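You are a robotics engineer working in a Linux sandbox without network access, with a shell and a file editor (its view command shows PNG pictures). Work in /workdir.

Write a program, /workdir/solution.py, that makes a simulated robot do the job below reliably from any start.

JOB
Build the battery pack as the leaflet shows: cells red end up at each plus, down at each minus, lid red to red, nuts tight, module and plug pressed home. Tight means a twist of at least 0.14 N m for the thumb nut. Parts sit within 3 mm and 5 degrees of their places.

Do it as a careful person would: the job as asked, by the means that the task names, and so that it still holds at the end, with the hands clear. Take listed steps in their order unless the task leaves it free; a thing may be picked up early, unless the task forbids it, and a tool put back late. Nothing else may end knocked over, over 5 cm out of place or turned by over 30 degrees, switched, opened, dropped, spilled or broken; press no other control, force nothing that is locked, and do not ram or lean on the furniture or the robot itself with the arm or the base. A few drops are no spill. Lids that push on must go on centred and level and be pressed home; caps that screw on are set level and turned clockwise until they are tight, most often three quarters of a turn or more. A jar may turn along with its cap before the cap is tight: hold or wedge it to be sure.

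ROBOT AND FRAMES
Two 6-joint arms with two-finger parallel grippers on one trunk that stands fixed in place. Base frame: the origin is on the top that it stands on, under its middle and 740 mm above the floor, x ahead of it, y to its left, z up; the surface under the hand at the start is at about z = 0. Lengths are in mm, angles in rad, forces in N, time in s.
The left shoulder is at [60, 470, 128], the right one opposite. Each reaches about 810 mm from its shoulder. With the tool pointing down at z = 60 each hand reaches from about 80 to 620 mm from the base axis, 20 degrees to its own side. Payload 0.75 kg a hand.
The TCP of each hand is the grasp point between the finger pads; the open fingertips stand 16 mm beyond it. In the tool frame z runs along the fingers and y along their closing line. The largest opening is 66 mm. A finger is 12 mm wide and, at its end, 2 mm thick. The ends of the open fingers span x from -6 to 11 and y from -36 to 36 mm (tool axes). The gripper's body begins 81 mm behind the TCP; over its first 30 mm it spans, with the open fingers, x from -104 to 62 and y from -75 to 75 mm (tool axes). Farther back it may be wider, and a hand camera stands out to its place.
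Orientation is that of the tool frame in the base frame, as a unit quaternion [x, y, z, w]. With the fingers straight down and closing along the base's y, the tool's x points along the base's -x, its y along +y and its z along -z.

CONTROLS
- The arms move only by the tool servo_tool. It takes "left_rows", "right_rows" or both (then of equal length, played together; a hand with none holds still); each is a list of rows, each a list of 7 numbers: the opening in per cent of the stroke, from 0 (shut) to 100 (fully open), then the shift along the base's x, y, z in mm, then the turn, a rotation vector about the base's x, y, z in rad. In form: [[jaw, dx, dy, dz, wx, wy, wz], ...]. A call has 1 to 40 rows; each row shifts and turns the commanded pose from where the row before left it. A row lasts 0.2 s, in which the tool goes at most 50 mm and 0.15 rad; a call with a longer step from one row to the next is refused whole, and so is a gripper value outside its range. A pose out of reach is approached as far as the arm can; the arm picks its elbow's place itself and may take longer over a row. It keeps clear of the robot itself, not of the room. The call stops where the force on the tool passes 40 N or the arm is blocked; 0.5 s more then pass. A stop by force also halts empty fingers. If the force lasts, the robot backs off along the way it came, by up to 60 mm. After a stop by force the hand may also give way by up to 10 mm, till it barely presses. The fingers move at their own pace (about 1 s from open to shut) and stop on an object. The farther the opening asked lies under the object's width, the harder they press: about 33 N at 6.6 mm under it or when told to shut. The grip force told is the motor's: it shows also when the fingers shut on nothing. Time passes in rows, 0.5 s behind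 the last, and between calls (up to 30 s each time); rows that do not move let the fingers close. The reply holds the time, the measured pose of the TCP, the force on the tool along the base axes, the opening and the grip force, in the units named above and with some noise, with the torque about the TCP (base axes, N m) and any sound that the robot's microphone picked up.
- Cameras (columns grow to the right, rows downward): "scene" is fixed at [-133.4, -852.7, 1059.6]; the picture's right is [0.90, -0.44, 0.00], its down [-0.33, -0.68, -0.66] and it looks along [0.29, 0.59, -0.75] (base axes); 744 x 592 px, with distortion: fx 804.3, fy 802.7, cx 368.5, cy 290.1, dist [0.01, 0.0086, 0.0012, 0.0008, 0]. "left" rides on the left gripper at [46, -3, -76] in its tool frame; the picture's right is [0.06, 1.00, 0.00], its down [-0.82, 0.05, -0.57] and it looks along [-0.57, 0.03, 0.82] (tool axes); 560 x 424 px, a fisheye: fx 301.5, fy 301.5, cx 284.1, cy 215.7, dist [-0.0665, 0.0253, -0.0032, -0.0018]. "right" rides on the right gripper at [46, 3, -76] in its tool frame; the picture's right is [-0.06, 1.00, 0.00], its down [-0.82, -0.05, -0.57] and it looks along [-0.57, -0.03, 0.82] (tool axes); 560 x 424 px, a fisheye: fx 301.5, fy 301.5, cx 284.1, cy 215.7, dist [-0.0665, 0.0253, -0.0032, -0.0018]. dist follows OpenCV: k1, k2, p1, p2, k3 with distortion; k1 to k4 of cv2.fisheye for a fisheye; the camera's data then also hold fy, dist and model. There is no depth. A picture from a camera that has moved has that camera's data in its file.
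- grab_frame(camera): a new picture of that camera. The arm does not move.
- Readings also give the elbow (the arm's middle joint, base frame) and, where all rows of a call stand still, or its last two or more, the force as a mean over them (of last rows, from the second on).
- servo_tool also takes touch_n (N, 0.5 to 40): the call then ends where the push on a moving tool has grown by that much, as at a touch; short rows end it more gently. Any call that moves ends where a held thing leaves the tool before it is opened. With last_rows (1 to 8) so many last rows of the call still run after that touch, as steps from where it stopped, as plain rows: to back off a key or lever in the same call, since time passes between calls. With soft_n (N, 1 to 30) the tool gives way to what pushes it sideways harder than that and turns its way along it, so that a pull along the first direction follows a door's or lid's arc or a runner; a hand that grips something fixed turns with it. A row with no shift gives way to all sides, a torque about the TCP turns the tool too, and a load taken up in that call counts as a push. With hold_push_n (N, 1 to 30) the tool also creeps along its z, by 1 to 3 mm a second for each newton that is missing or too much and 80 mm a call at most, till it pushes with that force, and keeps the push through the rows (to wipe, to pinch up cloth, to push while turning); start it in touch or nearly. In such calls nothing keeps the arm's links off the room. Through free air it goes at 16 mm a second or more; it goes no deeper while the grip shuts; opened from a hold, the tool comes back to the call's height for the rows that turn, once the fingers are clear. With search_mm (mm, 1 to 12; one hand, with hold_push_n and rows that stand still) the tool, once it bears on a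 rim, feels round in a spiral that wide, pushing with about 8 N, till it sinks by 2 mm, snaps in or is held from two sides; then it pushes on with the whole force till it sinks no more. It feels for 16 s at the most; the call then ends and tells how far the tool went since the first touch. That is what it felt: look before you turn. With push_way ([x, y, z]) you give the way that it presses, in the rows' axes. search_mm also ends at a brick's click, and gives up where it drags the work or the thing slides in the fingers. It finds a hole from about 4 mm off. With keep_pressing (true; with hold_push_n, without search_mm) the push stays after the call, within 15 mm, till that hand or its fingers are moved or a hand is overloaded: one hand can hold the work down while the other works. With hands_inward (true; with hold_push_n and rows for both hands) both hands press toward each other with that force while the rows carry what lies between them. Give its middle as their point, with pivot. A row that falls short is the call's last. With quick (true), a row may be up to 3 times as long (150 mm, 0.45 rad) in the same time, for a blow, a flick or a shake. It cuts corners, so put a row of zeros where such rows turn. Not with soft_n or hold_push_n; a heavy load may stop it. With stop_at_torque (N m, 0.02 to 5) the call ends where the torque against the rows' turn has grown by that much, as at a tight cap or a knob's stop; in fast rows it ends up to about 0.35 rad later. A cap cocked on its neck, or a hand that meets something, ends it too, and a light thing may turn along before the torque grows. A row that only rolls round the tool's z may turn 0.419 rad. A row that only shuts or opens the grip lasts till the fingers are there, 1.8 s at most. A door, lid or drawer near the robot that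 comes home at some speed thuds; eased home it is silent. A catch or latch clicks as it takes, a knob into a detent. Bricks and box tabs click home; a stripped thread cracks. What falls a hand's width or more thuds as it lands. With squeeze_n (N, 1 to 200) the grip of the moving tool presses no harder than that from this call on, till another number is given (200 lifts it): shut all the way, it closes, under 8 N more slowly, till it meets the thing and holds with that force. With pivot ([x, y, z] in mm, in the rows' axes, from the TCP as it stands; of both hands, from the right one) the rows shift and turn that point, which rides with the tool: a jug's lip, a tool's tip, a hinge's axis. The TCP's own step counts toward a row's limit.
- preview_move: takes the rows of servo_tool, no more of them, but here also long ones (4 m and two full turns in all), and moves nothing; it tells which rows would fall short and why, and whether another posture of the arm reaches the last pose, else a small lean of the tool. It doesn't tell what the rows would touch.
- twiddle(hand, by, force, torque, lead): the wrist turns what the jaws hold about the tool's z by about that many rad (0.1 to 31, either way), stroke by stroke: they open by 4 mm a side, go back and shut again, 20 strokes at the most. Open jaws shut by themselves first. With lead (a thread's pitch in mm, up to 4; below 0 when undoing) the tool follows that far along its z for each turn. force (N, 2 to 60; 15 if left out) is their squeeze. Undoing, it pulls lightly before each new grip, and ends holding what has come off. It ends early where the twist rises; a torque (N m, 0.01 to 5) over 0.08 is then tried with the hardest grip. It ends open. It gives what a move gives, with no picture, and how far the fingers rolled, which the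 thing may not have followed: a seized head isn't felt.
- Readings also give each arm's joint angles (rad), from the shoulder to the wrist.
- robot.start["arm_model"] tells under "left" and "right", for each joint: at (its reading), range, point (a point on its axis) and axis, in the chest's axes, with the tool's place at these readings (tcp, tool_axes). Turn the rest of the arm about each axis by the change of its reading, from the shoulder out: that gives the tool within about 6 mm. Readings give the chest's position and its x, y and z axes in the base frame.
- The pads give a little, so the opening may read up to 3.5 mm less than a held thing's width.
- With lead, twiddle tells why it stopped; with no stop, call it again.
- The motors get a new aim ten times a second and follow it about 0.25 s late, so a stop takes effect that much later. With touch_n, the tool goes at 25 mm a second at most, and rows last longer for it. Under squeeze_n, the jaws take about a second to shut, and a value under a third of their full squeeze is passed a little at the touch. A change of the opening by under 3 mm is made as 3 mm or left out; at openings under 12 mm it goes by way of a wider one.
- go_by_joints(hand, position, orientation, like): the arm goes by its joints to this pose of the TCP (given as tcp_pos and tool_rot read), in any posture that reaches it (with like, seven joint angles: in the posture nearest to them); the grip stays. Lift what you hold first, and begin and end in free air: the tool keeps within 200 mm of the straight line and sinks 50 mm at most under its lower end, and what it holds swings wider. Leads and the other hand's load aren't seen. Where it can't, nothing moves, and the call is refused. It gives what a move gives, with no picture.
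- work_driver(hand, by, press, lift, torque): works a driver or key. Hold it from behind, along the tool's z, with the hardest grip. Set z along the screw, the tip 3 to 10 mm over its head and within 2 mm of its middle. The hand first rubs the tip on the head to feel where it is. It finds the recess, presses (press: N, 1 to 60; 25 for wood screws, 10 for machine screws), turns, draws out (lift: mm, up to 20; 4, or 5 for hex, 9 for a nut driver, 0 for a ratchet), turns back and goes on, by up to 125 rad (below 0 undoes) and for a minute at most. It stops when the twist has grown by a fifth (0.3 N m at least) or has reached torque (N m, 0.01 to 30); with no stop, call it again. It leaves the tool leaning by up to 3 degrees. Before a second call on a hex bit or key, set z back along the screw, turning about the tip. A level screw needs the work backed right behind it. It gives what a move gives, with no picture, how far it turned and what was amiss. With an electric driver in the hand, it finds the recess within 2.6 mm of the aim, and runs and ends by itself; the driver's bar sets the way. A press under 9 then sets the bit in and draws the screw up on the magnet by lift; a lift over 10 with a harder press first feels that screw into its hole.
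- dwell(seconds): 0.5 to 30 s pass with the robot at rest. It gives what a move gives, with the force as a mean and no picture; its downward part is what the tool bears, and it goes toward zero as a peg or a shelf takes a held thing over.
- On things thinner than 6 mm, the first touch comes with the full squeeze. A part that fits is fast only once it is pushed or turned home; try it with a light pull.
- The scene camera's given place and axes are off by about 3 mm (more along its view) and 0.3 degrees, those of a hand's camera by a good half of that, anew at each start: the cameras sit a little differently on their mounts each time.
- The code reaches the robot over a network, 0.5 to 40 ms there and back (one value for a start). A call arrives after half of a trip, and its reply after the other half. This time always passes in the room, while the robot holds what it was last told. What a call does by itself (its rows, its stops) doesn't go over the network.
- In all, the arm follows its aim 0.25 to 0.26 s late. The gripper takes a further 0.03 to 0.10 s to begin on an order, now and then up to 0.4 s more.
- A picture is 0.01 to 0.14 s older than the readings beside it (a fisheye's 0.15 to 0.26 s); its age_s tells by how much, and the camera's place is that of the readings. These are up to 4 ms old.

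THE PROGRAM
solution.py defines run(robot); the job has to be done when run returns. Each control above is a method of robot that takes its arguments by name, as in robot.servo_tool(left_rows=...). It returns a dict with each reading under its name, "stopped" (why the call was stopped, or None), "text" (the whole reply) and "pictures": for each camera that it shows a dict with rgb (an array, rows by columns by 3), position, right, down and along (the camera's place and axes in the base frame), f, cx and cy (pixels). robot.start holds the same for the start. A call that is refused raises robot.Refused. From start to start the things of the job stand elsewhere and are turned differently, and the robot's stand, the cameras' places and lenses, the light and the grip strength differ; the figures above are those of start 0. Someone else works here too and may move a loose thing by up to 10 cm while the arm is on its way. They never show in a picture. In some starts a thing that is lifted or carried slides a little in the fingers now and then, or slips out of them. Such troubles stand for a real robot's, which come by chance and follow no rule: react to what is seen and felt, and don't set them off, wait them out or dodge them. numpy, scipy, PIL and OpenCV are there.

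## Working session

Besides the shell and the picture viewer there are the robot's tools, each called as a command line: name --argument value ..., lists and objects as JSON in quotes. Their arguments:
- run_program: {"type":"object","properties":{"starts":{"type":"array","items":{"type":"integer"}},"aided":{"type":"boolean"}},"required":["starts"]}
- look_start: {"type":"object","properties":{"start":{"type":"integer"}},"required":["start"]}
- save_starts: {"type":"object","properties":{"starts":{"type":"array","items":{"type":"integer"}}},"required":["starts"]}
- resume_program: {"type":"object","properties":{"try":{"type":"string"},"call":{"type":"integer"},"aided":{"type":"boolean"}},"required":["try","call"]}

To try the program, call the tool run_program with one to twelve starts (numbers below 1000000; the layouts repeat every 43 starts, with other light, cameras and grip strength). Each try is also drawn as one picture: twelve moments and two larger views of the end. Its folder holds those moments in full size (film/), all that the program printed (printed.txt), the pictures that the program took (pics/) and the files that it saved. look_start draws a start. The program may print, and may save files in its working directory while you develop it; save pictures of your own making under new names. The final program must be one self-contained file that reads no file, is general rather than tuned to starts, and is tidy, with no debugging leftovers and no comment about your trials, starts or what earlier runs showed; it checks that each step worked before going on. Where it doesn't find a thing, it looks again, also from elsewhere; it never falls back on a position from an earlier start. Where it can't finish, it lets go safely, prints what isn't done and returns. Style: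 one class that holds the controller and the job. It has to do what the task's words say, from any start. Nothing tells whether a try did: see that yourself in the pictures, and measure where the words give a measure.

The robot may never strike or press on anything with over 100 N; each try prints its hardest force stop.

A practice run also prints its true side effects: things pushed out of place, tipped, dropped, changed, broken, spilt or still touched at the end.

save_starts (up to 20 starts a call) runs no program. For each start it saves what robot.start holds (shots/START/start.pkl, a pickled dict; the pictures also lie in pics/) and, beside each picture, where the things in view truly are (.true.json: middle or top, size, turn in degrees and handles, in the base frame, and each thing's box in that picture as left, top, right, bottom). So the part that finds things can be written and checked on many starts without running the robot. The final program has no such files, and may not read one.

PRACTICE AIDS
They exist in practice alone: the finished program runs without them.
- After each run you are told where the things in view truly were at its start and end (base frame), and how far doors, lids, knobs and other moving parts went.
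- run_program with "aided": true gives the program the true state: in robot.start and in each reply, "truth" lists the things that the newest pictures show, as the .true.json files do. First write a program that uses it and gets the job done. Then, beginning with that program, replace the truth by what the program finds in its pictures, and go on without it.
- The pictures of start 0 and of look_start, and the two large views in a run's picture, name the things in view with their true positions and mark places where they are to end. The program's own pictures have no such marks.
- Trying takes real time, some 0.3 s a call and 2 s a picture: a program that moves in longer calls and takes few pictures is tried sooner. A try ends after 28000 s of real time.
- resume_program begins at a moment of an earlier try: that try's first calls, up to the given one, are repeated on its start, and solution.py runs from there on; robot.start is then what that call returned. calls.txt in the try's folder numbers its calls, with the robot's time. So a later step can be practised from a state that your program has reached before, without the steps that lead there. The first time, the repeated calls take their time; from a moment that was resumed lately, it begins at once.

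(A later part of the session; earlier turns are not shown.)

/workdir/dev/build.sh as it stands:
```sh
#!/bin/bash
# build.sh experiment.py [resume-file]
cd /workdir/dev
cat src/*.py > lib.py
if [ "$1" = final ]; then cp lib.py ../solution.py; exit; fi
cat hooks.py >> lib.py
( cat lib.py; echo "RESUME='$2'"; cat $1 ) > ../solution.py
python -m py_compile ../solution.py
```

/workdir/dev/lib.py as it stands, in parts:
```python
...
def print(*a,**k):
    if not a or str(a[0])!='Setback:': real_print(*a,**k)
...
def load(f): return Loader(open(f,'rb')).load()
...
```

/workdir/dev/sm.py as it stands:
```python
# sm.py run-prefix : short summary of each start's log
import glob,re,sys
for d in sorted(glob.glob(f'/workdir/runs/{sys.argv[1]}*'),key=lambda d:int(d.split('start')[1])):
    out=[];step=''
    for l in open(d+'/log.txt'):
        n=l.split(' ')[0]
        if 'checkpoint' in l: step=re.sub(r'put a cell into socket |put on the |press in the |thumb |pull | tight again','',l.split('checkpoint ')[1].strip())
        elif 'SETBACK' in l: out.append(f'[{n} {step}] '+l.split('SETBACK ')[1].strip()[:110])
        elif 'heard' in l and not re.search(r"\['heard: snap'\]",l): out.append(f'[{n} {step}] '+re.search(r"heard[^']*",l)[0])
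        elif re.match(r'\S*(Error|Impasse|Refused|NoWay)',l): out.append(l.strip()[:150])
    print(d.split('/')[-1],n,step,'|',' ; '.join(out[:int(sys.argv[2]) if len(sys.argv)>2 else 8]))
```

run_program --starts '[115,85,86,54,57,84,113,112]' --aided true

```text
start 115: the program ran to its end; ended at 1484 s after 756 calls; force stops 0; side effects: none; picture: runs/053_start115/film.png
truly, at the start (base frame, mm): cell cradle middle [184.0, 6.0, 45.0], turned -115.0 degrees; teal cell middle [274.0, 206.0, 9.0], turned -153.0 degrees; teal cell middle [135.0, 234.0, 38.0], turned -38.0 degrees; teal cell middle [137.0, 158.0, 38.0], turned 12.0 degrees; teal cell middle [136.0, 196.0, 38.0], turned 62.0 degrees; teal cell middle [297.0, 308.0, 9.0], turned 153.0 degrees; teal cell middle [177.0, 159.0, 38.0], turned 162.0 degrees; yellow cell spacer middle [-41.0, -189.0, 6.0], turned 45.0 degrees; contact lid middle [194.0, -231.0, 10.0], turned -84.0 degrees; thumb nut middle [328.0, -130.0, 8.0], turned -127.0 degrees; thumb nut middle [288.0, -240.0, 8.0], turned -77.0 degrees; blue protection module middle [155.0, 296.0, 9.0], turned -97.0 degrees; orange link plug middle [350.0, -254.0, 6.0], turned 142.0 degrees; battery pack leaflet middle [492.0, 26.0, 133.0], turned -94.0 degrees; cell stand middle [156.0, 196.0, 10.0], turned -88.0 degrees
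truly, at the end (base frame, mm): cell cradle middle [180.0, 5.0, 45.0], turned -112.0 degrees; yellow cell spacer middle [180.0, 6.0, 69.0], turned 68.0 degrees; contact lid middle [180.0, 6.0, 84.0], turned -112.0 degrees; thumb nut middle [150.0, -68.0, 93.0], turned -143.0 degrees; thumb nut middle [210.0, 78.0, 93.0], turned -164.0 degrees; blue protection module middle [189.0, 26.0, 95.0], turned -113.0 degrees; orange link plug middle [166.0, -28.0, 102.0], turned -113.0 degrees; cell stand middle [155.0, 197.0, 10.0], turned -89.0 degrees
1 setbacks; real 1079 s

start 85: the program ran to its end; ended at 1293 s after 649 calls; force stops 0; side effects: none; picture: runs/053_start85/film.png
truly, at the start (base frame, mm): cell cradle middle [257.0, 81.0, 45.0], turned -86.0 degrees; teal cell middle [295.0, 277.0, 38.0], turned -76.0 degrees; teal cell middle [247.0, 304.0, 38.0], turned -26.0 degrees; teal cell middle [141.0, 142.0, 9.0], turned 74.0 degrees; teal cell middle [257.0, 268.0, 38.0], turned 74.0 degrees; teal cell middle [415.0, 409.0, 9.0], turned -176.0 degrees; teal cell middle [305.0, 241.0, 38.0], turned 174.0 degrees; yellow cell spacer middle [148.0, -43.0, 6.0], turned 103.0 degrees; contact lid middle [258.0, -135.0, 10.0], turned -75.0 degrees; thumb nut middle [354.0, 68.0, 8.0], turned -173.0 degrees; thumb nut middle [386.0, -46.0, 8.0], turned -135.0 degrees; blue protection module middle [175.0, 356.0, 9.0], turned -73.0 degrees; orange link plug middle [423.0, -209.0, 6.0], turned 21.0 degrees; battery pack leaflet middle [536.0, 95.0, 133.0], turned -96.0 degrees; cell stand middle [276.0, 273.0, 10.0], turned -76.0 degrees
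truly, at the end (base frame, mm): cell cradle middle [272.0, 72.0, 45.0], turned -99.0 degrees; teal cell middle [281.0, 126.0, 42.0], turned 126.0 degrees; teal cell middle [264.0, 17.0, 42.0], turned -80.0 degrees; teal cell middle [267.0, 40.0, 42.0], turned -173.0 degrees; teal cell middle [271.0, 60.0, 42.0], turned 51.0 degrees; teal cell middle [274.0, 82.0, 42.0], turned -142.0 degrees; teal cell middle [277.0, 104.0, 42.0], turned 122.0 degrees; yellow cell spacer middle [272.0, 71.0, 69.0], turned 81.0 degrees; contact lid middle [272.0, 71.0, 84.0], turned -99.0 degrees; thumb nut middle [284.0, 150.0, 93.0], turned 92.0 degrees; thumb nut middle [260.0, -6.0, 93.0], turned 68.0 degrees; blue protection module middle [275.0, 93.0, 95.0], turned -100.0 degrees; orange link plug middle [266.0, 36.0, 102.0], turned 83.0 degrees; cell stand middle [276.0, 273.0, 10.0], turned -76.0 degrees
0 setbacks; real 890 s

start 86: the program ran to its end; ended at 1206 s after 589 calls; force stops 0; side effects: none; picture: runs/053_start86/film.png
truly, at the start (base frame, mm): cell cradle middle [189.0, -118.0, 45.0], turned -142.0 degrees; teal cell middle [322.0, 80.0, 38.0], turned -102.0 degrees; teal cell middle [291.0, 126.0, 38.0], turned -52.0 degrees; teal cell middle [275.0, 51.0, 38.0], turned -2.0 degrees; teal cell middle [283.0, 89.0, 38.0], turned 48.0 degrees; teal cell middle [416.0, 187.0, 9.0], turned 7.0 degrees; teal cell middle [314.0, 43.0, 38.0], turned 148.0 degrees; yellow cell spacer middle [152.0, -316.0, 6.0], turned 172.0 degrees; contact lid middle [302.0, -353.0, 10.0], turned -79.0 degrees; thumb nut middle [352.0, -140.0, 8.0], turned -102.0 degrees; thumb nut middle [327.0, -214.0, 8.0], turned 97.0 degrees; blue protection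 module middle [121.0, 251.0, 9.0], turned -32.0 degrees; orange link plug middle [393.0, -369.0, 6.0], turned -44.0 degrees; cell stand middle [303.0, 84.0, 10.0], turned -102.0 degrees; battery pack leaflet middle [558.0, -91.0, 133.0], turned -84.0 degrees
truly, at the end (base frame, mm): cell cradle middle [190.0, -120.0, 45.0], turned -143.0 degrees; teal cell middle [198.0, -114.0, 42.0], turned -68.0 degrees; teal cell middle [145.0, -153.0, 42.0], turned -92.0 degrees; teal cell middle [233.0, -87.0, 42.0], turned -178.0 degrees; teal cell middle [181.0, -126.0, 42.0], turned 6.0 degrees; teal cell middle [163.0, -139.0, 42.0], turned 111.0 degrees; teal cell middle [216.0, -100.0, 42.0], turned 107.0 degrees; yellow cell spacer middle [189.0, -120.0, 69.0], turned -143.0 degrees; contact lid middle [190.0, -119.0, 84.0], turned -143.0 degrees; thumb nut middle [126.0, -168.0, 93.0], turned -109.0 degrees; thumb nut middle [253.0, -73.0, 93.0], turned 65.0 degrees; blue protection module middle [207.0, -106.0, 95.0], turned -143.0 degrees; orange link plug middle [161.0, -141.0, 102.0], turned -144.0 degrees
0 setbacks; real 813 s

start 54: the program ran to its end; ended at 1411 s after 713 calls; force stops 0; side effects: none; picture: runs/053_start54/film.png
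truly, at the start (base frame, mm): cell cradle middle [167.0, -29.0, 45.0], turned -176.0 degrees; teal cell middle [129.0, 120.0, 38.0], turned -60.0 degrees; teal cell middle [76.0, 133.0, 38.0], turned -10.0 degrees; teal cell middle [114.0, 67.0, 38.0], turned 40.0 degrees; teal cell middle [95.0, 100.0, 38.0], turned 90.0 degrees; teal cell middle [228.0, 221.0, 9.0], turned -13.0 degrees; teal cell middle [148.0, 88.0, 38.0], turned -170.0 degrees; yellow cell spacer middle [-10.0, -160.0, 6.0], turned -57.0 degrees; contact lid middle [223.0, -232.0, 10.0], turned -84.0 degrees; thumb nut middle [321.0, -162.0, 8.0], turned -64.0 degrees; thumb nut middle [312.0, -261.0, 8.0], turned -144.0 degrees; blue protection module middle [126.0, 335.0, 9.0], turned 3.0 degrees; orange link plug middle [391.0, -307.0, 6.0], turned 60.0 degrees; battery pack leaflet middle [437.0, 81.0, 133.0], turned -90.0 degrees; cell stand middle [112.0, 110.0, 10.0], turned -60.0 degrees
truly, at the end (base frame, mm): cell cradle middle [167.0, -28.0, 45.0], turned -176.0 degrees; teal cell middle [179.0, -27.0, 42.0], turned 25.0 degrees; teal cell middle [113.0, -31.0, 42.0], turned 82.0 degrees; teal cell middle [222.0, -24.0, 42.0], turned 149.0 degrees; teal cell middle [157.0, -29.0, 42.0], turned 154.0 degrees; teal cell middle [135.0, -29.0, 42.0], turned -1.0 degrees; teal cell middle [200.0, -26.0, 42.0], turned -122.0 degrees; yellow cell spacer middle [168.0, -27.0, 69.0], turned -176.0 degrees; contact lid middle [167.0, -27.0, 84.0], turned -176.0 degrees; thumb nut middle [89.0, -33.0, 93.0], turned 145.0 degrees; thumb nut middle [246.0, -23.0, 93.0], turned -163.0 degrees; blue protection module middle [188.0, -26.0, 95.0], turned -176.0 degrees; orange link plug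 middle [131.0, -29.0, 102.0], turned -177.0 degrees; battery pack leaflet middle [437.0, 81.0, 133.0], turned -90.0 degrees
2 setbacks; real 903 s

start 57: the program ran to its end; ended at 1443 s after 753 calls; force stops 0; side effects: none; picture: runs/053_start57/film.png
truly, at the start (base frame, mm): cell cradle middle [213.0, 6.0, 45.0], turned -95.0 degrees; teal cell middle [199.0, 216.0, 38.0], turned -56.0 degrees; teal cell middle [144.0, 225.0, 38.0], turned -6.0 degrees; teal cell middle [187.0, 162.0, 38.0], turned 44.0 degrees; teal cell middle [166.0, 194.0, 38.0], turned 94.0 degrees; teal cell middle [358.0, 306.0, 9.0], turned 0.0 degrees; teal cell middle [220.0, 184.0, 38.0], turned -166.0 degrees; yellow cell spacer middle [116.0, -52.0, 6.0], turned -79.0 degrees; contact lid middle [176.0, -225.0, 10.0], turned 168.0 degrees; thumb nut middle [347.0, -74.0, 8.0], turned 1.0 degrees; thumb nut middle [319.0, -200.0, 8.0], turned -43.0 degrees; blue protection module middle [131.0, 320.0, 9.0], turned -141.0 degrees; orange link plug middle [396.0, -280.0, 6.0], turned 128.0 degrees; battery pack leaflet middle [548.0, 55.0, 133.0], turned -94.0 degrees; cell stand middle [182.0, 205.0, 10.0], turned -56.0 degrees
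truly, at the end (base frame, mm): cell cradle middle [219.0, 10.0, 45.0], turned -91.0 degrees; teal cell middle [217.0, -45.0, 42.0], turned 74.0 degrees; teal cell middle [218.0, -23.0, 42.0], turned 14.0 degrees; yellow cell spacer middle [218.0, 10.0, 69.0], turned -91.0 degrees; contact lid middle [219.0, 10.0, 84.0], turned -91.0 degrees; thumb nut middle [217.0, -69.0, 93.0], turned -17.0 degrees; thumb nut middle [221.0, 89.0, 93.0], turned -79.0 degrees; blue protection module middle [219.0, 32.0, 95.0], turned -91.0 degrees; orange link plug middle [218.0, -26.0, 102.0], turned 88.0 degrees; cell stand middle [182.0, 205.0, 10.0], turned -56.0 degrees
0 setbacks; real 982 s

start 84: the program ran to its end; ended at 1634 s after 807 calls; force stops 0; side effects: none; picture: runs/053_start84/film.png
truly, at the start (base frame, mm): cell cradle middle [223.0, -33.0, 45.0], turned -89.0 degrees; teal cell middle [191.0, 151.0, 38.0], turned -92.0 degrees; teal cell middle [152.0, 190.0, 38.0], turned -42.0 degrees; teal cell middle [150.0, 114.0, 38.0], turned 8.0 degrees; teal cell middle [151.0, 152.0, 38.0], turned 58.0 degrees; teal cell middle [301.0, 116.0, 9.0], turned 0.0 degrees; teal cell middle [190.0, 113.0, 38.0], turned 158.0 degrees; yellow cell spacer middle [115.0, -39.0, 6.0], turned 85.0 degrees; contact lid middle [194.0, -301.0, 10.0], turned -80.0 degrees; thumb nut middle [290.0, -175.0, 8.0], turned -160.0 degrees; thumb nut middle [383.0, -242.0, 8.0], turned -41.0 degrees; blue protection module middle [96.0, 326.0, 9.0], turned -147.0 degrees; orange link plug middle [352.0, -340.0, 6.0], turned 156.0 degrees; battery pack leaflet middle [494.0, 28.0, 133.0], turned -79.0 degrees; cell stand middle [171.0, 152.0, 10.0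], turned -92.0 degrees
truly, at the end (base frame, mm): cell cradle middle [224.0, -33.0, 45.0], turned -89.0 degrees; teal cell middle [224.0, -22.0, 42.0], turned 121.0 degrees; teal cell middle [225.0, -87.0, 42.0], turned -55.0 degrees; teal cell middle [223.0, 22.0, 42.0], turned 56.0 degrees; teal cell middle [224.0, -44.0, 42.0], turned 60.0 degrees; teal cell middle [224.0, -66.0, 42.0], turned -167.0 degrees; teal cell middle [223.0, 0.0, 42.0], turned 147.0 degrees; yellow cell spacer middle [223.0, -33.0, 69.0], turned -89.0 degrees; contact lid middle [224.0, -32.0, 84.0], turned -89.0 degrees; thumb nut middle [225.0, -112.0, 93.0], turned -25.0 degrees; thumb nut middle [223.0, 46.0, 93.0], turned 4.0 degrees; blue protection module middle [223.0, -10.0, 95.0], turned -89.0 degrees; orange link plug middle [224.0, -69.0, 102.0], turned 92.0 degrees; cell stand middle [171.0, 152.0, 10.0], turned -92.0 degrees
2 setbacks; real 1047 s

start 113: the program ran to its end; ended at 1462 s after 739 calls; force stops 0; side effects: none; picture: runs/053_start113/film.png
truly, at the start (base frame, mm): cell cradle middle [288.0, -29.0, 45.0], turned 180.0 degrees; teal cell middle [174.0, 117.0, 38.0], turned -100.0 degrees; teal cell middle [141.0, 162.0, 38.0], turned -50.0 degrees; teal cell middle [128.0, 87.0, 38.0], turned 0.0 degrees; teal cell middle [134.0, 124.0, 38.0], turned 50.0 degrees; teal cell middle [374.0, 146.0, 9.0], turned 87.0 degrees; teal cell middle [167.0, 80.0, 38.0], turned 150.0 degrees; yellow cell spacer middle [100.0, -179.0, 6.0], turned -112.0 degrees; contact lid middle [268.0, -353.0, 10.0], turned -68.0 degrees; thumb nut middle [374.0, -199.0, 8.0], turned 56.0 degrees; thumb nut middle [529.0, -290.0, 8.0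], turned 10.0 degrees; blue protection module middle [266.0, 221.0, 9.0], turned 28.0 degrees; orange link plug middle [466.0, -436.0, 6.0], turned -136.0 degrees; battery pack leaflet middle [528.0, -38.0, 133.0], turned -98.0 degrees; cell stand middle [154.0, 121.0, 10.0], turned -100.0 degrees
truly, at the end (base frame, mm): cell cradle middle [288.0, -31.0, 45.0], turned 177.0 degrees; teal cell middle [299.0, -32.0, 42.0], turned 56.0 degrees; teal cell middle [233.0, -28.0, 42.0], turned 16.0 degrees; teal cell middle [343.0, -34.0, 42.0], turned -37.0 degrees; teal cell middle [277.0, -31.0, 42.0], turned 143.0 degrees; teal cell middle [255.0, -29.0, 42.0], turned 178.0 degrees; teal cell middle [321.0, -33.0, 42.0], turned 35.0 degrees; yellow cell spacer middle [288.0, -31.0, 69.0], turned 177.0 degrees; contact lid middle [288.0, -31.0, 84.0], turned 177.0 degrees; thumb nut middle [367.0, -36.0, 93.0], turned -96.0 degrees; thumb nut middle [209.0, -27.0, 93.0], turned 135.0 degrees; blue protection module middle [310.0, -32.0, 95.0], turned 177.0 degrees; orange link plug middle [252.0, -30.0, 102.0], turned 177.0 degrees; cell stand middle [151.0, 122.0, 10.0], turned -100.0 degrees
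1 setbacks; real 979 s

start 112: the program ran to its end; ended at 1414 s after 669 calls; force stops 0; side effects: none; picture: runs/053_start112/film.png
truly, at the start (base frame, mm): cell cradle middle [262.0, 80.0, 45.0], turned 179.0 degrees; teal cell middle [321.0, 200.0, 38.0], turned -102.0 degrees; teal cell middle [290.0, 245.0, 38.0], turned -52.0 degrees; teal cell middle [274.0, 171.0, 38.0], turned -2.0 degrees; teal cell middle [282.0, 208.0, 38.0], turned 48.0 degrees; teal cell middle [397.0, 306.0, 9.0], turned 180.0 degrees; teal cell middle [313.0, 162.0, 38.0], turned 148.0 degrees; yellow cell spacer middle [90.0, -101.0, 6.0], turned -102.0 degrees; contact lid middle [239.0, -195.0, 10.0], turned -94.0 degrees; thumb nut middle [300.0, -16.0, 8.0], turned 17.0 degrees; thumb nut middle [315.0, -200.0, 8.0], turned 90.0 degrees; blue protection module middle [307.0, 316.0, 9.0], turned -78.0 degrees; orange link plug middle [425.0, -236.0, 6.0], turned 93.0 degrees; battery pack leaflet middle [528.0, 24.0, 133.0], turned -90.0 degrees; cell stand middle [301.0, 204.0, 10.0], turned -102.0 degrees
truly, at the end (base frame, mm): cell cradle middle [261.0, 82.0, 45.0], turned 178.0 degrees; teal cell middle [316.0, 81.0, 42.0], turned -136.0 degrees; teal cell middle [206.0, 84.0, 42.0], turned -12.0 degrees; teal cell middle [272.0, 81.0, 42.0], turned 144.0 degrees; teal cell middle [250.0, 83.0, 42.0], turned 148.0 degrees; teal cell middle [228.0, 84.0, 42.0], turned 169.0 degrees; teal cell middle [294.0, 81.0, 42.0], turned -171.0 degrees; yellow cell spacer middle [261.0, 83.0, 69.0], turned 178.0 degrees; contact lid middle [261.0, 83.0, 84.0], turned 179.0 degrees; thumb nut middle [340.0, 80.0, 93.0], turned -2.0 degrees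; thumb nut middle [182.0, 84.0, 93.0], turned 77.0 degrees; blue protection module middle [283.0, 82.0, 95.0], turned 178.0 degrees; orange link plug middle [225.0, 83.0, 102.0], turned -1.0 degrees; cell stand middle [301.0, 204.0, 10.0], turned -102.0 degrees
1 setbacks; real 924 s
```

```bash
cd /workdir/dev; export OMP_NUM_THREADS=1; python t10.py 053; python chk.py 053; python sm.py 053
```

```text
1950 19 0.055 0.034
1965 22 0.066 0.019
1980 21 0.064 0.018
1995 20 0.052 0.024
2010 23 0.070 0.027
2025 20 0.068 0.018
2040 20 0.068 0.027
2055 23 0.067 0.019
2070 19 0.073 0.028
2085 21 0.072 0.018
2100 24 0.072 0.032
2115 19 0.066 0.025
2130 21 0.079 0.029
2145 23 0.086 0.021
2160 19 0.099 0.027
2175 26 0.142 0.036
2190 21 0.203 0.042
2205 1 0.090 0.000
2220 1 0.160 0.000
[2198, 2199, 2199, 2200, 2200, 2201, 2201, 2201, 2201, 2201, 2202, 2202, 2202, 2203, 2204, 2242]
053_start54 12 worst 1.8 mm 2 deg {} cradle moved 1 mm 0 deg [0.16, 0.18, 0.17, 0.17] Fmax 19
053_start57 12 worst 1.1 mm 2 deg {} cradle moved 7 mm 4 deg [0.1, 0.2, 0.18, 0.11, 0.14, 0.17, 0.14, 0.15, 0.11] Fmax 25
053_start84 12 worst 1.4 mm 1 deg {} cradle moved 1 mm 0 deg [0.18, 0.19, 0.14, 0.15, 0.17] Fmax 28
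053_start85 12 worst 1.3 mm 2 deg {} cradle moved 17 mm -13 deg [0.16, 0.13, 0.15, 0.13, 0.18, 0.12, 0.18, 0.17] Fmax 17
053_start86 12 worst 1.3 mm 1 deg {} cradle moved 2 mm -1 deg [0.16, 0.2, 0.2, 0.2] Fmax 18
053_start112 12 worst 1.0 mm 1 deg {} cradle moved 2 mm -1 deg [0.19, 0.18, 0.17, 0.15, 0.17] Fmax 20
053_start113 12 worst 0.9 mm 2 deg {} cradle moved 2 mm -3 deg [0.16, 0.17, 0.19, 0.13, 0.12, 0.14, 0.15] Fmax 19
053_start115 12 worst 1.4 mm 1 deg {} cradle moved 4 mm 3 deg [0.1, 0.12, 0.16, 0.17, 0.12, 0.16, 0.16] Fmax 30
053_start54 712 end | [244 lid] the right arm was stopped: stopped in row 10 (right hand): the held thing left the tool; the commanded pose is ; [428 set on nut 2] the right arm was stopped: stopped in row 5 (right hand): the held thing left the tool; the commanded pose is 
053_start57 752 end | 
053_start84 805 end | [332 lid] the lid is not where it was ; [523 set on nut 2] the right arm was stopped: stopped in row 7 (right hand): the held thing left the tool; the commanded pose is 
053_start85 648 end | 
053_start86 588 end | 
053_start112 668 end | [225 lid] the lid is not where it was
053_start113 738 end | [628 module] the module is not where it was
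053_start115 755 end | [277 set on nut 1] the nut is not where it was
```

```bash
cd /workdir/dev; export OMP_NUM_THREADS=1; python - <<'E'
import pickle,numpy as np
S=pickle.load(open('t10.pkl','rb'))
for c in S:
    print(c['d'][8:],c['which'],' '.join('%d:%.2f'%(r[0],r[2]) for r in c['rows'] if r[0]>2120))
E
ls ../runs | sed 's/_.*//' | uniq -c | tail -25; cat t5.py | head -40
```

```text
053_start112 0 2126:0.07 2138:0.10 2149:0.05 2161:0.09 2166:0.08 2174:0.07 2184:0.13 2193:0.23 2200:0.25 2200:0.12 2200:0.24 2201:0.07 2201:0.21 2201:-0.00
053_start112 1 2131:0.07 2142:0.10 2154:0.11 2165:0.11 2177:0.14 2181:0.11 2182:0.13 2192:0.16 2199:0.23 2199:0.12 2199:0.15 2199:0.09 2200:0.21 2200:0.14 2200:0.21 2201:0.18 2201:0.14 2201:0.20 2202:0.24 2203:0.12 2202:0.17 2202:0.05
053_start113 0 2125:0.05 2136:0.10 2147:0.07 2159:0.10 2170:0.08 2180:0.13 2188:0.20 2196:0.22 2196:0.13 2196:0.03 2203:0.23 2203:0.08 2203:0.15 2203:-0.03
053_start113 1 2121:0.01 2132:0.09 2143:0.11 2154:0.08 2166:0.11 2176:0.14 2186:0.19 2194:0.25 2199:0.19 2199:0.16 2199:0.19 2200:0.10 2200:0.09 2200:0.05 2200:0.10 2200:0.17 2200:0.05 2200:0.18 2201:0.06 2201:0.15 2201:0.00 2201:0.15 2202:0.13 2202:0.00 2202:0.08 2202:0.10 2202:-0.01 2202:0.08 2202:0.20 2203:0.13 2203:0.07 2203:0.02 2203:0.01 2203:0.17 2203:0.08 2203:0.21 2204:0.02
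053_start115 0 2131:0.05 2143:0.10 2154:0.07 2165:0.08 2177:0.05 2188:0.08 2200:0.07 2211:0.09 2222:0.16 2223:0.09 2226:0.17 2226:0.18 2232:0.18 2238:0.18 2238:0.09 2239:0.22 2239:0.16 2239:0.11 2240:0.21 2240:0.16 2241:0.24 2241:0.14 2242:0.18 2242:0.13
053_start115 1 2125:0.02 2136:0.09 2148:0.09 2159:0.09 2169:0.09 2178:0.15 2187:0.16 2194:0.18 2194:0.12 2194:0.10 2195:0.09 2195:0.22 2195:0.08 2196:0.13 2196:0.06 2201:0.22 2201:0.06 2201:0.17 2201:0.01
053_start54 0 2126:0.07 2137:0.07 2149:0.12 2160:0.06 2172:0.13 2183:0.15 2192:0.19 2192:0.12 2193:0.18 2197:0.21 2198:0.16 2198:0.17 2199:0.09 2199:0.23 2199:0.07 2199:0.18
053_start54 1 2131:0.11 2143:0.10 2153:0.09 2164:0.13 2167:0.12 2176:0.14 2186:0.17 2195:0.23 2196:0.15 2196:0.15 2196:0.05 2196:0.09 2197:0.23 2197:0.06 2198:0.22 2198:0.10
053_start57 0 2121:0.06 2133:0.01 2144:0.02 2154:0.07 2165:0.08 2175:0.08 2184:0.15 2193:0.17 2197:0.17 2197:0.16 2197:0.12 2198:0.08 2198:0.10 2200:0.27 2200:0.14 2200:0.25 2201:0.14 2201:0.15 2201:0.20 2201:0.10 2202:0.21 2202:0.19
053_start57 1 2129:0.07 2141:0.09 2152:0.09 2163:0.16 2174:0.09 2183:0.17 2191:0.15 2193:0.10 2193:0.16 2195:0.21 2195:0.13 2195:0.16 2195:0.03 2196:0.11 2196:0.09 2196:0.07 2196:0.15 2196:0.12 2196:0.23 2197:0.16 2197:0.15 2197:0.04 2197:0.08 2197:0.14 2197:0.04 2198:0.09 2198:0.20 2198:-0.02 2199:0.21 2199:0.13 2200:0.12 2200:0.12 2200:0.12 2200:0.17 2200:0.02
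053_start84 0 2122:0.08 2133:0.09 2145:0.11 2156:0.06 2167:0.10 2179:0.17 2190:0.18 2198:0.24 2199:0.14 2199:0.16 2199:0.09 2200:0.25 2200:0.14 2200:0.15 2200:0.19 2201:0.14 2201:0.22
053_start84 1 2124:0.07 2135:0.12 2146:0.10 2158:0.12 2166:0.10 2171:0.12 2181:0.12 2190:0.19 2198:0.21 2198:0.17 2199:0.22 2199:0.18 2199:0.07 2200:0.23 2200:0.14 2201:0.17 2201:0.05 2201:0.24 2202:0.12 2202:0.14 2202:0.07
053_start85 0 2122:0.09 2134:0.06 2145:0.06 2157:0.06 2168:0.08 2179:0.10 2189:0.17 2198:0.22 2198:0.09 2199:0.22 2198:0.09 2198:0.19 2198:0.04 2199:0.13 2199:0.07 2199:0.08 2199:0.18 2199:0.14 2199:0.21 2199:0.04 2200:0.18 2200:0.19 2201:0.19 2201:0.12 2201:0.13 2201:0.15 2201:0.21 2201:0.24 2201:0.16 2201:0.10
053_start85 1 2124:0.12 2135:0.07 2146:0.09 2157:0.10 2168:0.15 2178:0.14 2188:0.17 2196:0.20 2196:0.15 2197:0.19 2197:0.14 2197:0.25 2197:0.15 2198:0.18 2198:0.24 2198:0.17 2199:0.15 2199:0.08 2199:0.21 2200:0.15 2200:0.16 2200:0.24 2200:0.12 2200:0.16 2200:0.20
053_start86 0 2129:0.07 2140:0.04 2152:0.05 2163:0.11 2175:0.08 2186:0.17 2195:0.22 2198:0.16 2198:0.10 2199:0.21 2199:0.13 2200:0.11 2200:0.18 2200:0.11 2200:0.21 2200:0.19 2201:0.10 2201:0.26
053_start86 1 2124:0.05 2135:0.07 2147:0.10 2158:0.09 2169:0.07 2180:0.16 2189:0.17 2196:0.25 2196:0.08 2196:0.18 2197:0.11 2198:0.23 2199:0.09 2199:0.25 2199:0.03
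      2 029
      8 030
      8 031
      1 032
      1 033
      1 034
     12 035
      1 036
      4 037
      2 038
      1 039
     12 040
     12 041
      1 042
      1 043
      1 044
      1 045
     12 046
      1 047
     12 048
      1 049
     12 050
      1 051
     12 052
      8 053
# sudden moves of the cradle, and lateral drift in presses
from lib import *
import glob,sys,re
for d in sorted(sum([glob.glob('../runs/%s_*'%r) for r in sys.argv[1:]],[])):
    L=load(d+'/calls.pkl');last=None;out=[];log={}
    for l in open(d+'/log.txt'):
        w=l.split()
        if w[0].isdigit() and w[1] in('roll','nudge','set_jaw','push','thread','release'): log[int(w[0])]=w[1]
    for c in L:
        cr=[t for t in c[3].get('truth') or [] if 'cradle' in t['name']]
        if cr:
            p=np.array(cr[0]['centre'][:2])
            if last is not None and length(p-last)>4.5: out.append((c[0],log.get(c[0],'<'+log.get(c[0]-1,'')),int(length(p-last))))
            last=p
    T=open(d+'/log.txt').read();dr=[];P=[]
    for l in T.split('\n'):
        if ' push ' in l: P.append(np.array(re.search(r'\[(.*?)\]',l)[1].split(),float))
        if ' press ' in l and 'checkpoint' not in l or 'SETBACK' in l:
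            if P: dr.append((l.split()[2][0],round(max(length((p-P[0])[:2]) for p in P),1)))
            P=[]
    print(d[-11:],out,[f'{a}{b}' for a,b in dr])
```

```bash
cd /workdir/dev; ./build.sh final; cd ..; python -m py_compile solution.py; wc solution.py; grep -n -i -E "open\(|pickle|truth|debug|trial|start [0-9]|TODO|import " solution.py; python -m pyflakes solution.py 2>&1 | head; sed -n 1,30p solution.py; cp solution.py /workdir/dev/final_v1.txt
```

```text
  1979  12653 105151 solution.py
6:from contextlib import suppress
7:from functools import reduce
8:from types import SimpleNamespace
10:import cv2
11:import numpy as np
12:from scipy.linalg import block_diag
13:from scipy.spatial.transform import Rotation
python3.13: No module named pyflakes
"""Builds the battery pack with two soft arms and their hand cameras.

The parts are found by colour and then followed by their edges. One Kalman filter holds the places of all parts and
the errors of both arms, so every picture also calibrates the arm that took it. Lengths are in mm, angles in rad.
"""
from contextlib import suppress
from functools import reduce
from types import SimpleNamespace

import cv2
import numpy as np
from scipy.linalg import block_diag
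from scipy.spatial.transform import Rotation

X, Y, Z = np.eye(3)


class Record(SimpleNamespace):
    """Named fields; two records are the same only if they are one."""
    __eq__, __ne__, __hash__ = object.__eq__, object.__ne__, object.__hash__


# ---------------------------------------------------------------- poses and lenses

def turn(vector):
    return cv2.Rodrigues(np.asarray(vector, float))[0]


def pose(position=(0, 0, 0), axes=np.eye(3)):
    result = np.eye(4)
```

```bash
cd /workdir; grep -n -E '#|"""' solution.py | cut -c1-170 | head -230
```

```text
1:"""Builds the battery pack with two soft arms and their hand cameras.
5:"""
19:    """Named fields; two records are the same only if they are one."""
23:# ---------------------------------------------------------------- poses and lenses
62:    """Carries a small shift and turn from a frame into that frame's parent."""
76:    """Every lens is taken as a fisheye; for an ordinary one, the series of the tangent gives the coefficients."""
95:    """Pixels of points given in the camera's frame."""
102:    """Unit rays through pixels, in the camera's frame."""
110:# ---------------------------------------------------------------- the parts
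138:    """A part made of boxes and upright cylinders, with points along all its edges."""
209:    """Signed distance from points, given in the part's frame, to the part."""
225:    """The corners of a part's box, and the points half way between them."""
229:# ---------------------------------------------------------------- comparing parts with pictures
232:# Per colour, once the table is balanced to TABLE_RGB: log brightness, redness, blueness; their spreads; and the
233:# correlation of redness with blueness.
250:# A finger in the tool's frame, y counted outward from the opening: its corners, and the edges that the camera sees.
258:    """Distance to the first solid on each ray, that solid's colour and the face that is met."""
284:    """Distance, colour, face and number of the part that each ray (camera's frame) meets first; the table is -1."""
314:    """A picture with its colours balanced on the table, and the part of it that the fingers leave free."""
336:    """Whether points are near enough to a camera for the parts' details to show."""
351:    """How like the given colours these pixels are, from 0 to 1; shade widens what is allowed in brightness."""
359:    """Likeness that allows for the hand's shadow and for glare."""
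370:    """Points on one part's visible edges: their places in the part, their normals and the colours on both sides."""
397:    """Sets the edges' pixels, and their slope: how far they move along their normals as the part shifts and turns."""
408:    """How much each place along each normal, in half pixels, looks like that edge; the steepness and contrast there."""
424:    """The best edge near each point: its offset along the normal, and its weight."""
437:    """The mix of the given unit changes that brings most edges onto their like in the picture (cross-entropy)."""
452:    """How well the picture's colours fit one part's visible surface, from 0 to 1, and that surface's pixels."""
468:    """The camera's true place on the tool, from the outlines of the open fingers."""
497:# ---------------------------------------------------------------- finding parts by their colours
515:    """A pattern: groups of points, each of one colour."""
523:    """What an eye sees of a thing that stands at the origin, and of the table just round it."""
546:    """For each place (x, y and turn), how well all the pattern's colours are met, from 0 to 1."""
554:    """Improves each of these places by random steps of falling size."""
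566:    """The best places, leaving out those that lie near a better one."""
575:    """Random places at which a point of a pattern meets a pixel of its colour."""
589:    """How like each colour every pixel is; where fingers or known things are, no colour counts for or against."""
606:    """Rows and columns at which points of the base frame are seen; points out of sight fall on the border."""
612:    """The best score and place of a thing that is given as it stands at the origin."""
634:    """The leaflet stands ahead and faces the robot; its white margins and the table round its foot give its place."""
652:    """Fills in what the dark arms hide in a fixed camera's picture from another one."""
663:    """The poses in the stand of the cells that are plainly seen in these holes."""
679:# ---------------------------------------------------------------- the arms
695:    """The frames of the six joints and of the tool, from the shoulder."""
704:    """Joint angles, elbow up, for tool poses given from the shoulder; out of reach the elbow comes out straight."""
717:    """How far each joint must be led against the arm's weight."""
725:    """The share of a move that is done after each row, starting and ending gently."""
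746:    """Balls that fill the gripper, in the tool's frame: x, y, z and radius."""
752:    """Balls that roughly fill a part."""
769:# ---------------------------------------------------------------- grasps
772:    """A part's place in its parent (the table is None), and the heights above it at which it enters and is clear."""
777:    """The tool's pose in a part's frame that has the part's centre of grip so far ahead of and beyond the TCP."""
792:    """Grasps that lean from straight down by these angles about the closing line."""
803:    """Grasps that serve only to lay a part down elsewhere, not to fit it."""
825:# The turns after which a part is as before.
828:# How a part can be left lying on the table.
831:# How else it may lie once it has been dropped.
841:# ---------------------------------------------------------------- the controller and the job
844:# Spread of an arm's errors: joint offsets, shift and turn of its foot, and what is left at the tool in any posture.
848:# The angles after which a nut holds on its stud, and up to which it runs free.
850:# The twists (N m, beyond the wrist's own friction) at which a nut is snug, tight and amply tight.
852:# The offsets at which a part that catches on its seat is tried again.
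854:# The seconds after which the job is given up.
859:    """What is known of a part; slot is its share of the filter's state.
863:    """
869:    """What is known of an arm and its camera; slot is its share of the filter's state.
872:    """
885:    """The leaflet's steps in their order: a kind of part goes into a seat, or the nut in a seat is tightened."""
904:    """A step did not go as meant; the job takes stock and tries again."""
908:    """An arm has no clear way to a pose."""
912:    """The job can't be finished."""
916:    """The controller and the job."""
928:    # ------------------------------------------------------------ where things are
931:        """A part and the parts that bear it, from the lowest up."""
943:        """Where the tool truly is at these readings of the joints."""
955:        """How each entry of the filter's state shifts and turns a hand or a part, in the base frame."""
968:        """How each entry of the state moves a part against a hand's camera, in the part's frame."""
972:        """Allows that a part has moved by about so much: along the table, about the upright, up, and out of level."""
980:        """Takes a part to be at this pose, on or in the parent (the table is None), whatever was known before."""
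1001:        """Takes new readings; what is left of the arm's error fades as its posture changes."""
1012:    # ------------------------------------------------------------ looking
1037:        """Fits arm and parts to a picture, and notes for each part what share of its edges was found there."""
1072:        """A wide search along the changes that move these edges most; gives the change and the spread that is left."""
1090:        """One robust update of the filter from the edges nearest to where they are expected."""
1108:        """Whether a fitted picture shows a part where it is thought to be; None if too little of it is in sight."""
1117:    # ------------------------------------------------------------ moving
1134:        """After a stop, the arm's commanded pose is known only roughly."""
1138:        """In free air, commands the arm to where it is, so that the commanded pose is known again."""
1146:        """Commands these joint angles, one a row."""
1162:        """In free air a joint that has moved trails its command by all its play, any other by no more than that."""
1174:        """Takes the joints along a path, leading each by its play."""
1190:        """Moves the tool along a straight line."""
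1200:        """Brings a point of the tool to a place by a pure shift of the command, which is finer than its turns."""
1226:        """The command with which the arm stays in this posture while a point of the tool pushes straight down."""
1231:    # ------------------------------------------------------------ keeping clear
1234:        """Balls that fill an arm's two long links, in the base frame."""
1240:        """For each set of balls, its least gap to the parts, the fixtures and the other arm (not to the table)."""
1257:        """Which of these postures lie near one at which the robot has held the arm back."""
1268:        """The gap that hand and load have at each of these poses; none at all if the pose is out of reach."""
1274:        """Whether the arm keeps its distance along a path: from what it has at the ends, it must gain so much a mm."""
1289:        """The posture with the same turn of the tool in which hand and load are at least so high, within reach."""
1298:        """A clear path to a posture; a long one leads high over the table, where something may have been moved to."""
1323:    # ------------------------------------------------------------ choosing grasps
1326:        """For each hand, grasp and place of a part, how awkward it is to hold it there, and the best of its equals."""
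1352:        """Free places on the table where a part can wait for another grasp or the other hand."""
1364:        """The first leg of the easiest way to a seat: hand, grasp, the part's equals at both ends, where it ends."""
1389:    # ------------------------------------------------------------ finding the parts
1392:        """Forgets where a part is; what is built on the cradle stays with it."""
1403:        """Seeks a part that stands on the table by its colours, and corrects the filter with the sighting."""
1437:        """The share of a lost part's edges that a picture would show if the part lay on the table like this."""
1447:        """Seeks in a picture the parts whose places aren't known."""
1458:        """Whether a lost part is plainly seen in the seat that is to be filled next; if so it is taken to be there."""
1485:        """A picture from a hand that is brought where it sees these points best."""
1510:        """Looks from ever more places, first where most of the table is still unexplained, till all parts are found."""
1538:        """Clears the view, finds the leaflet and the parts, and calibrates each arm on the large part nearest to it."""
1563:        """Finds a part anew, in a near picture that shows all of it; a dropped nut is looked at from its side."""
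1574:        """Whether a part that isn't seen where it was has only been shifted a little along the table."""
1585:        """Makes sure that a part and what bears it are where they are thought to be."""
1593:    # ------------------------------------------------------------ taking and putting
1599:        """Looks at the held part, which may have slid in the fingers."""
1617:        """Nudges a point of the tool till it is this near to a place along the table; gives the distance left."""
1626:        """Comes down on a part with open fingers, looking on the way, and shuts them."""
1662:        """How far the part's corners are from where they belong: along the table, and in height."""
1673:        """Lines the held part up over its seat and lowers it; where it catches, it is tried again a little aside."""
1698:        """Lowers the held part's tip in stages, each with a second, harder push if need be; tells if it has arrived."""
1717:        """Brings the held part onto its seat's rim in short steps, in which the joints' play can't lead it astray."""
1725:        """Sets the held nut on its stud and, if the thread has caught it, starts it; tells if it has.
1729:        """
1746:        """Sets the held part into its socket's mouth and pushes ever harder till it snaps; tells if it is home."""
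1772:        """Eases the arm, opens the fingers, draws back and sees whether the part stays in its seat."""
1780:    # ------------------------------------------------------------ tightening
1783:        """The posture in which a hand turns a nut, with its last joint at this angle."""
1787:        """A hand, and the ends of a long stretch of its last joint over which it keeps clear while it turns a nut."""
1803:        """Turns the last joint on from this posture while pushing down; gives the twist that the wrist then bears."""
1810:        """Opens the fingers, turns the hand back above the nut, comes down on it and shuts the fingers again."""
1823:        """Turns on in short steps till the twist is ample or the fingers slip; gives the greatest twist beyond idle."""
1833:        """Runs a nut down in long strokes, feels for its seat in short ones, and pulls it tight with fresh grips."""
1854:    # ------------------------------------------------------------ the job
1857:        """The easiest next leg for a step, among the loose parts of its kind that point the right way best."""
1880:        """Does the next piece of work, or looks the finished pack over."""
1910:        """After a setback: a part that has reached its seat is let go, empty fingers open, and low hands rise."""
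1924:        """Lowers the held part, however it sits in the fingers, onto a free spot of the table and lets go of it."""
1945:        """Carries out an action and tries it again after each setback, now and then from the start with empty hands."""
```

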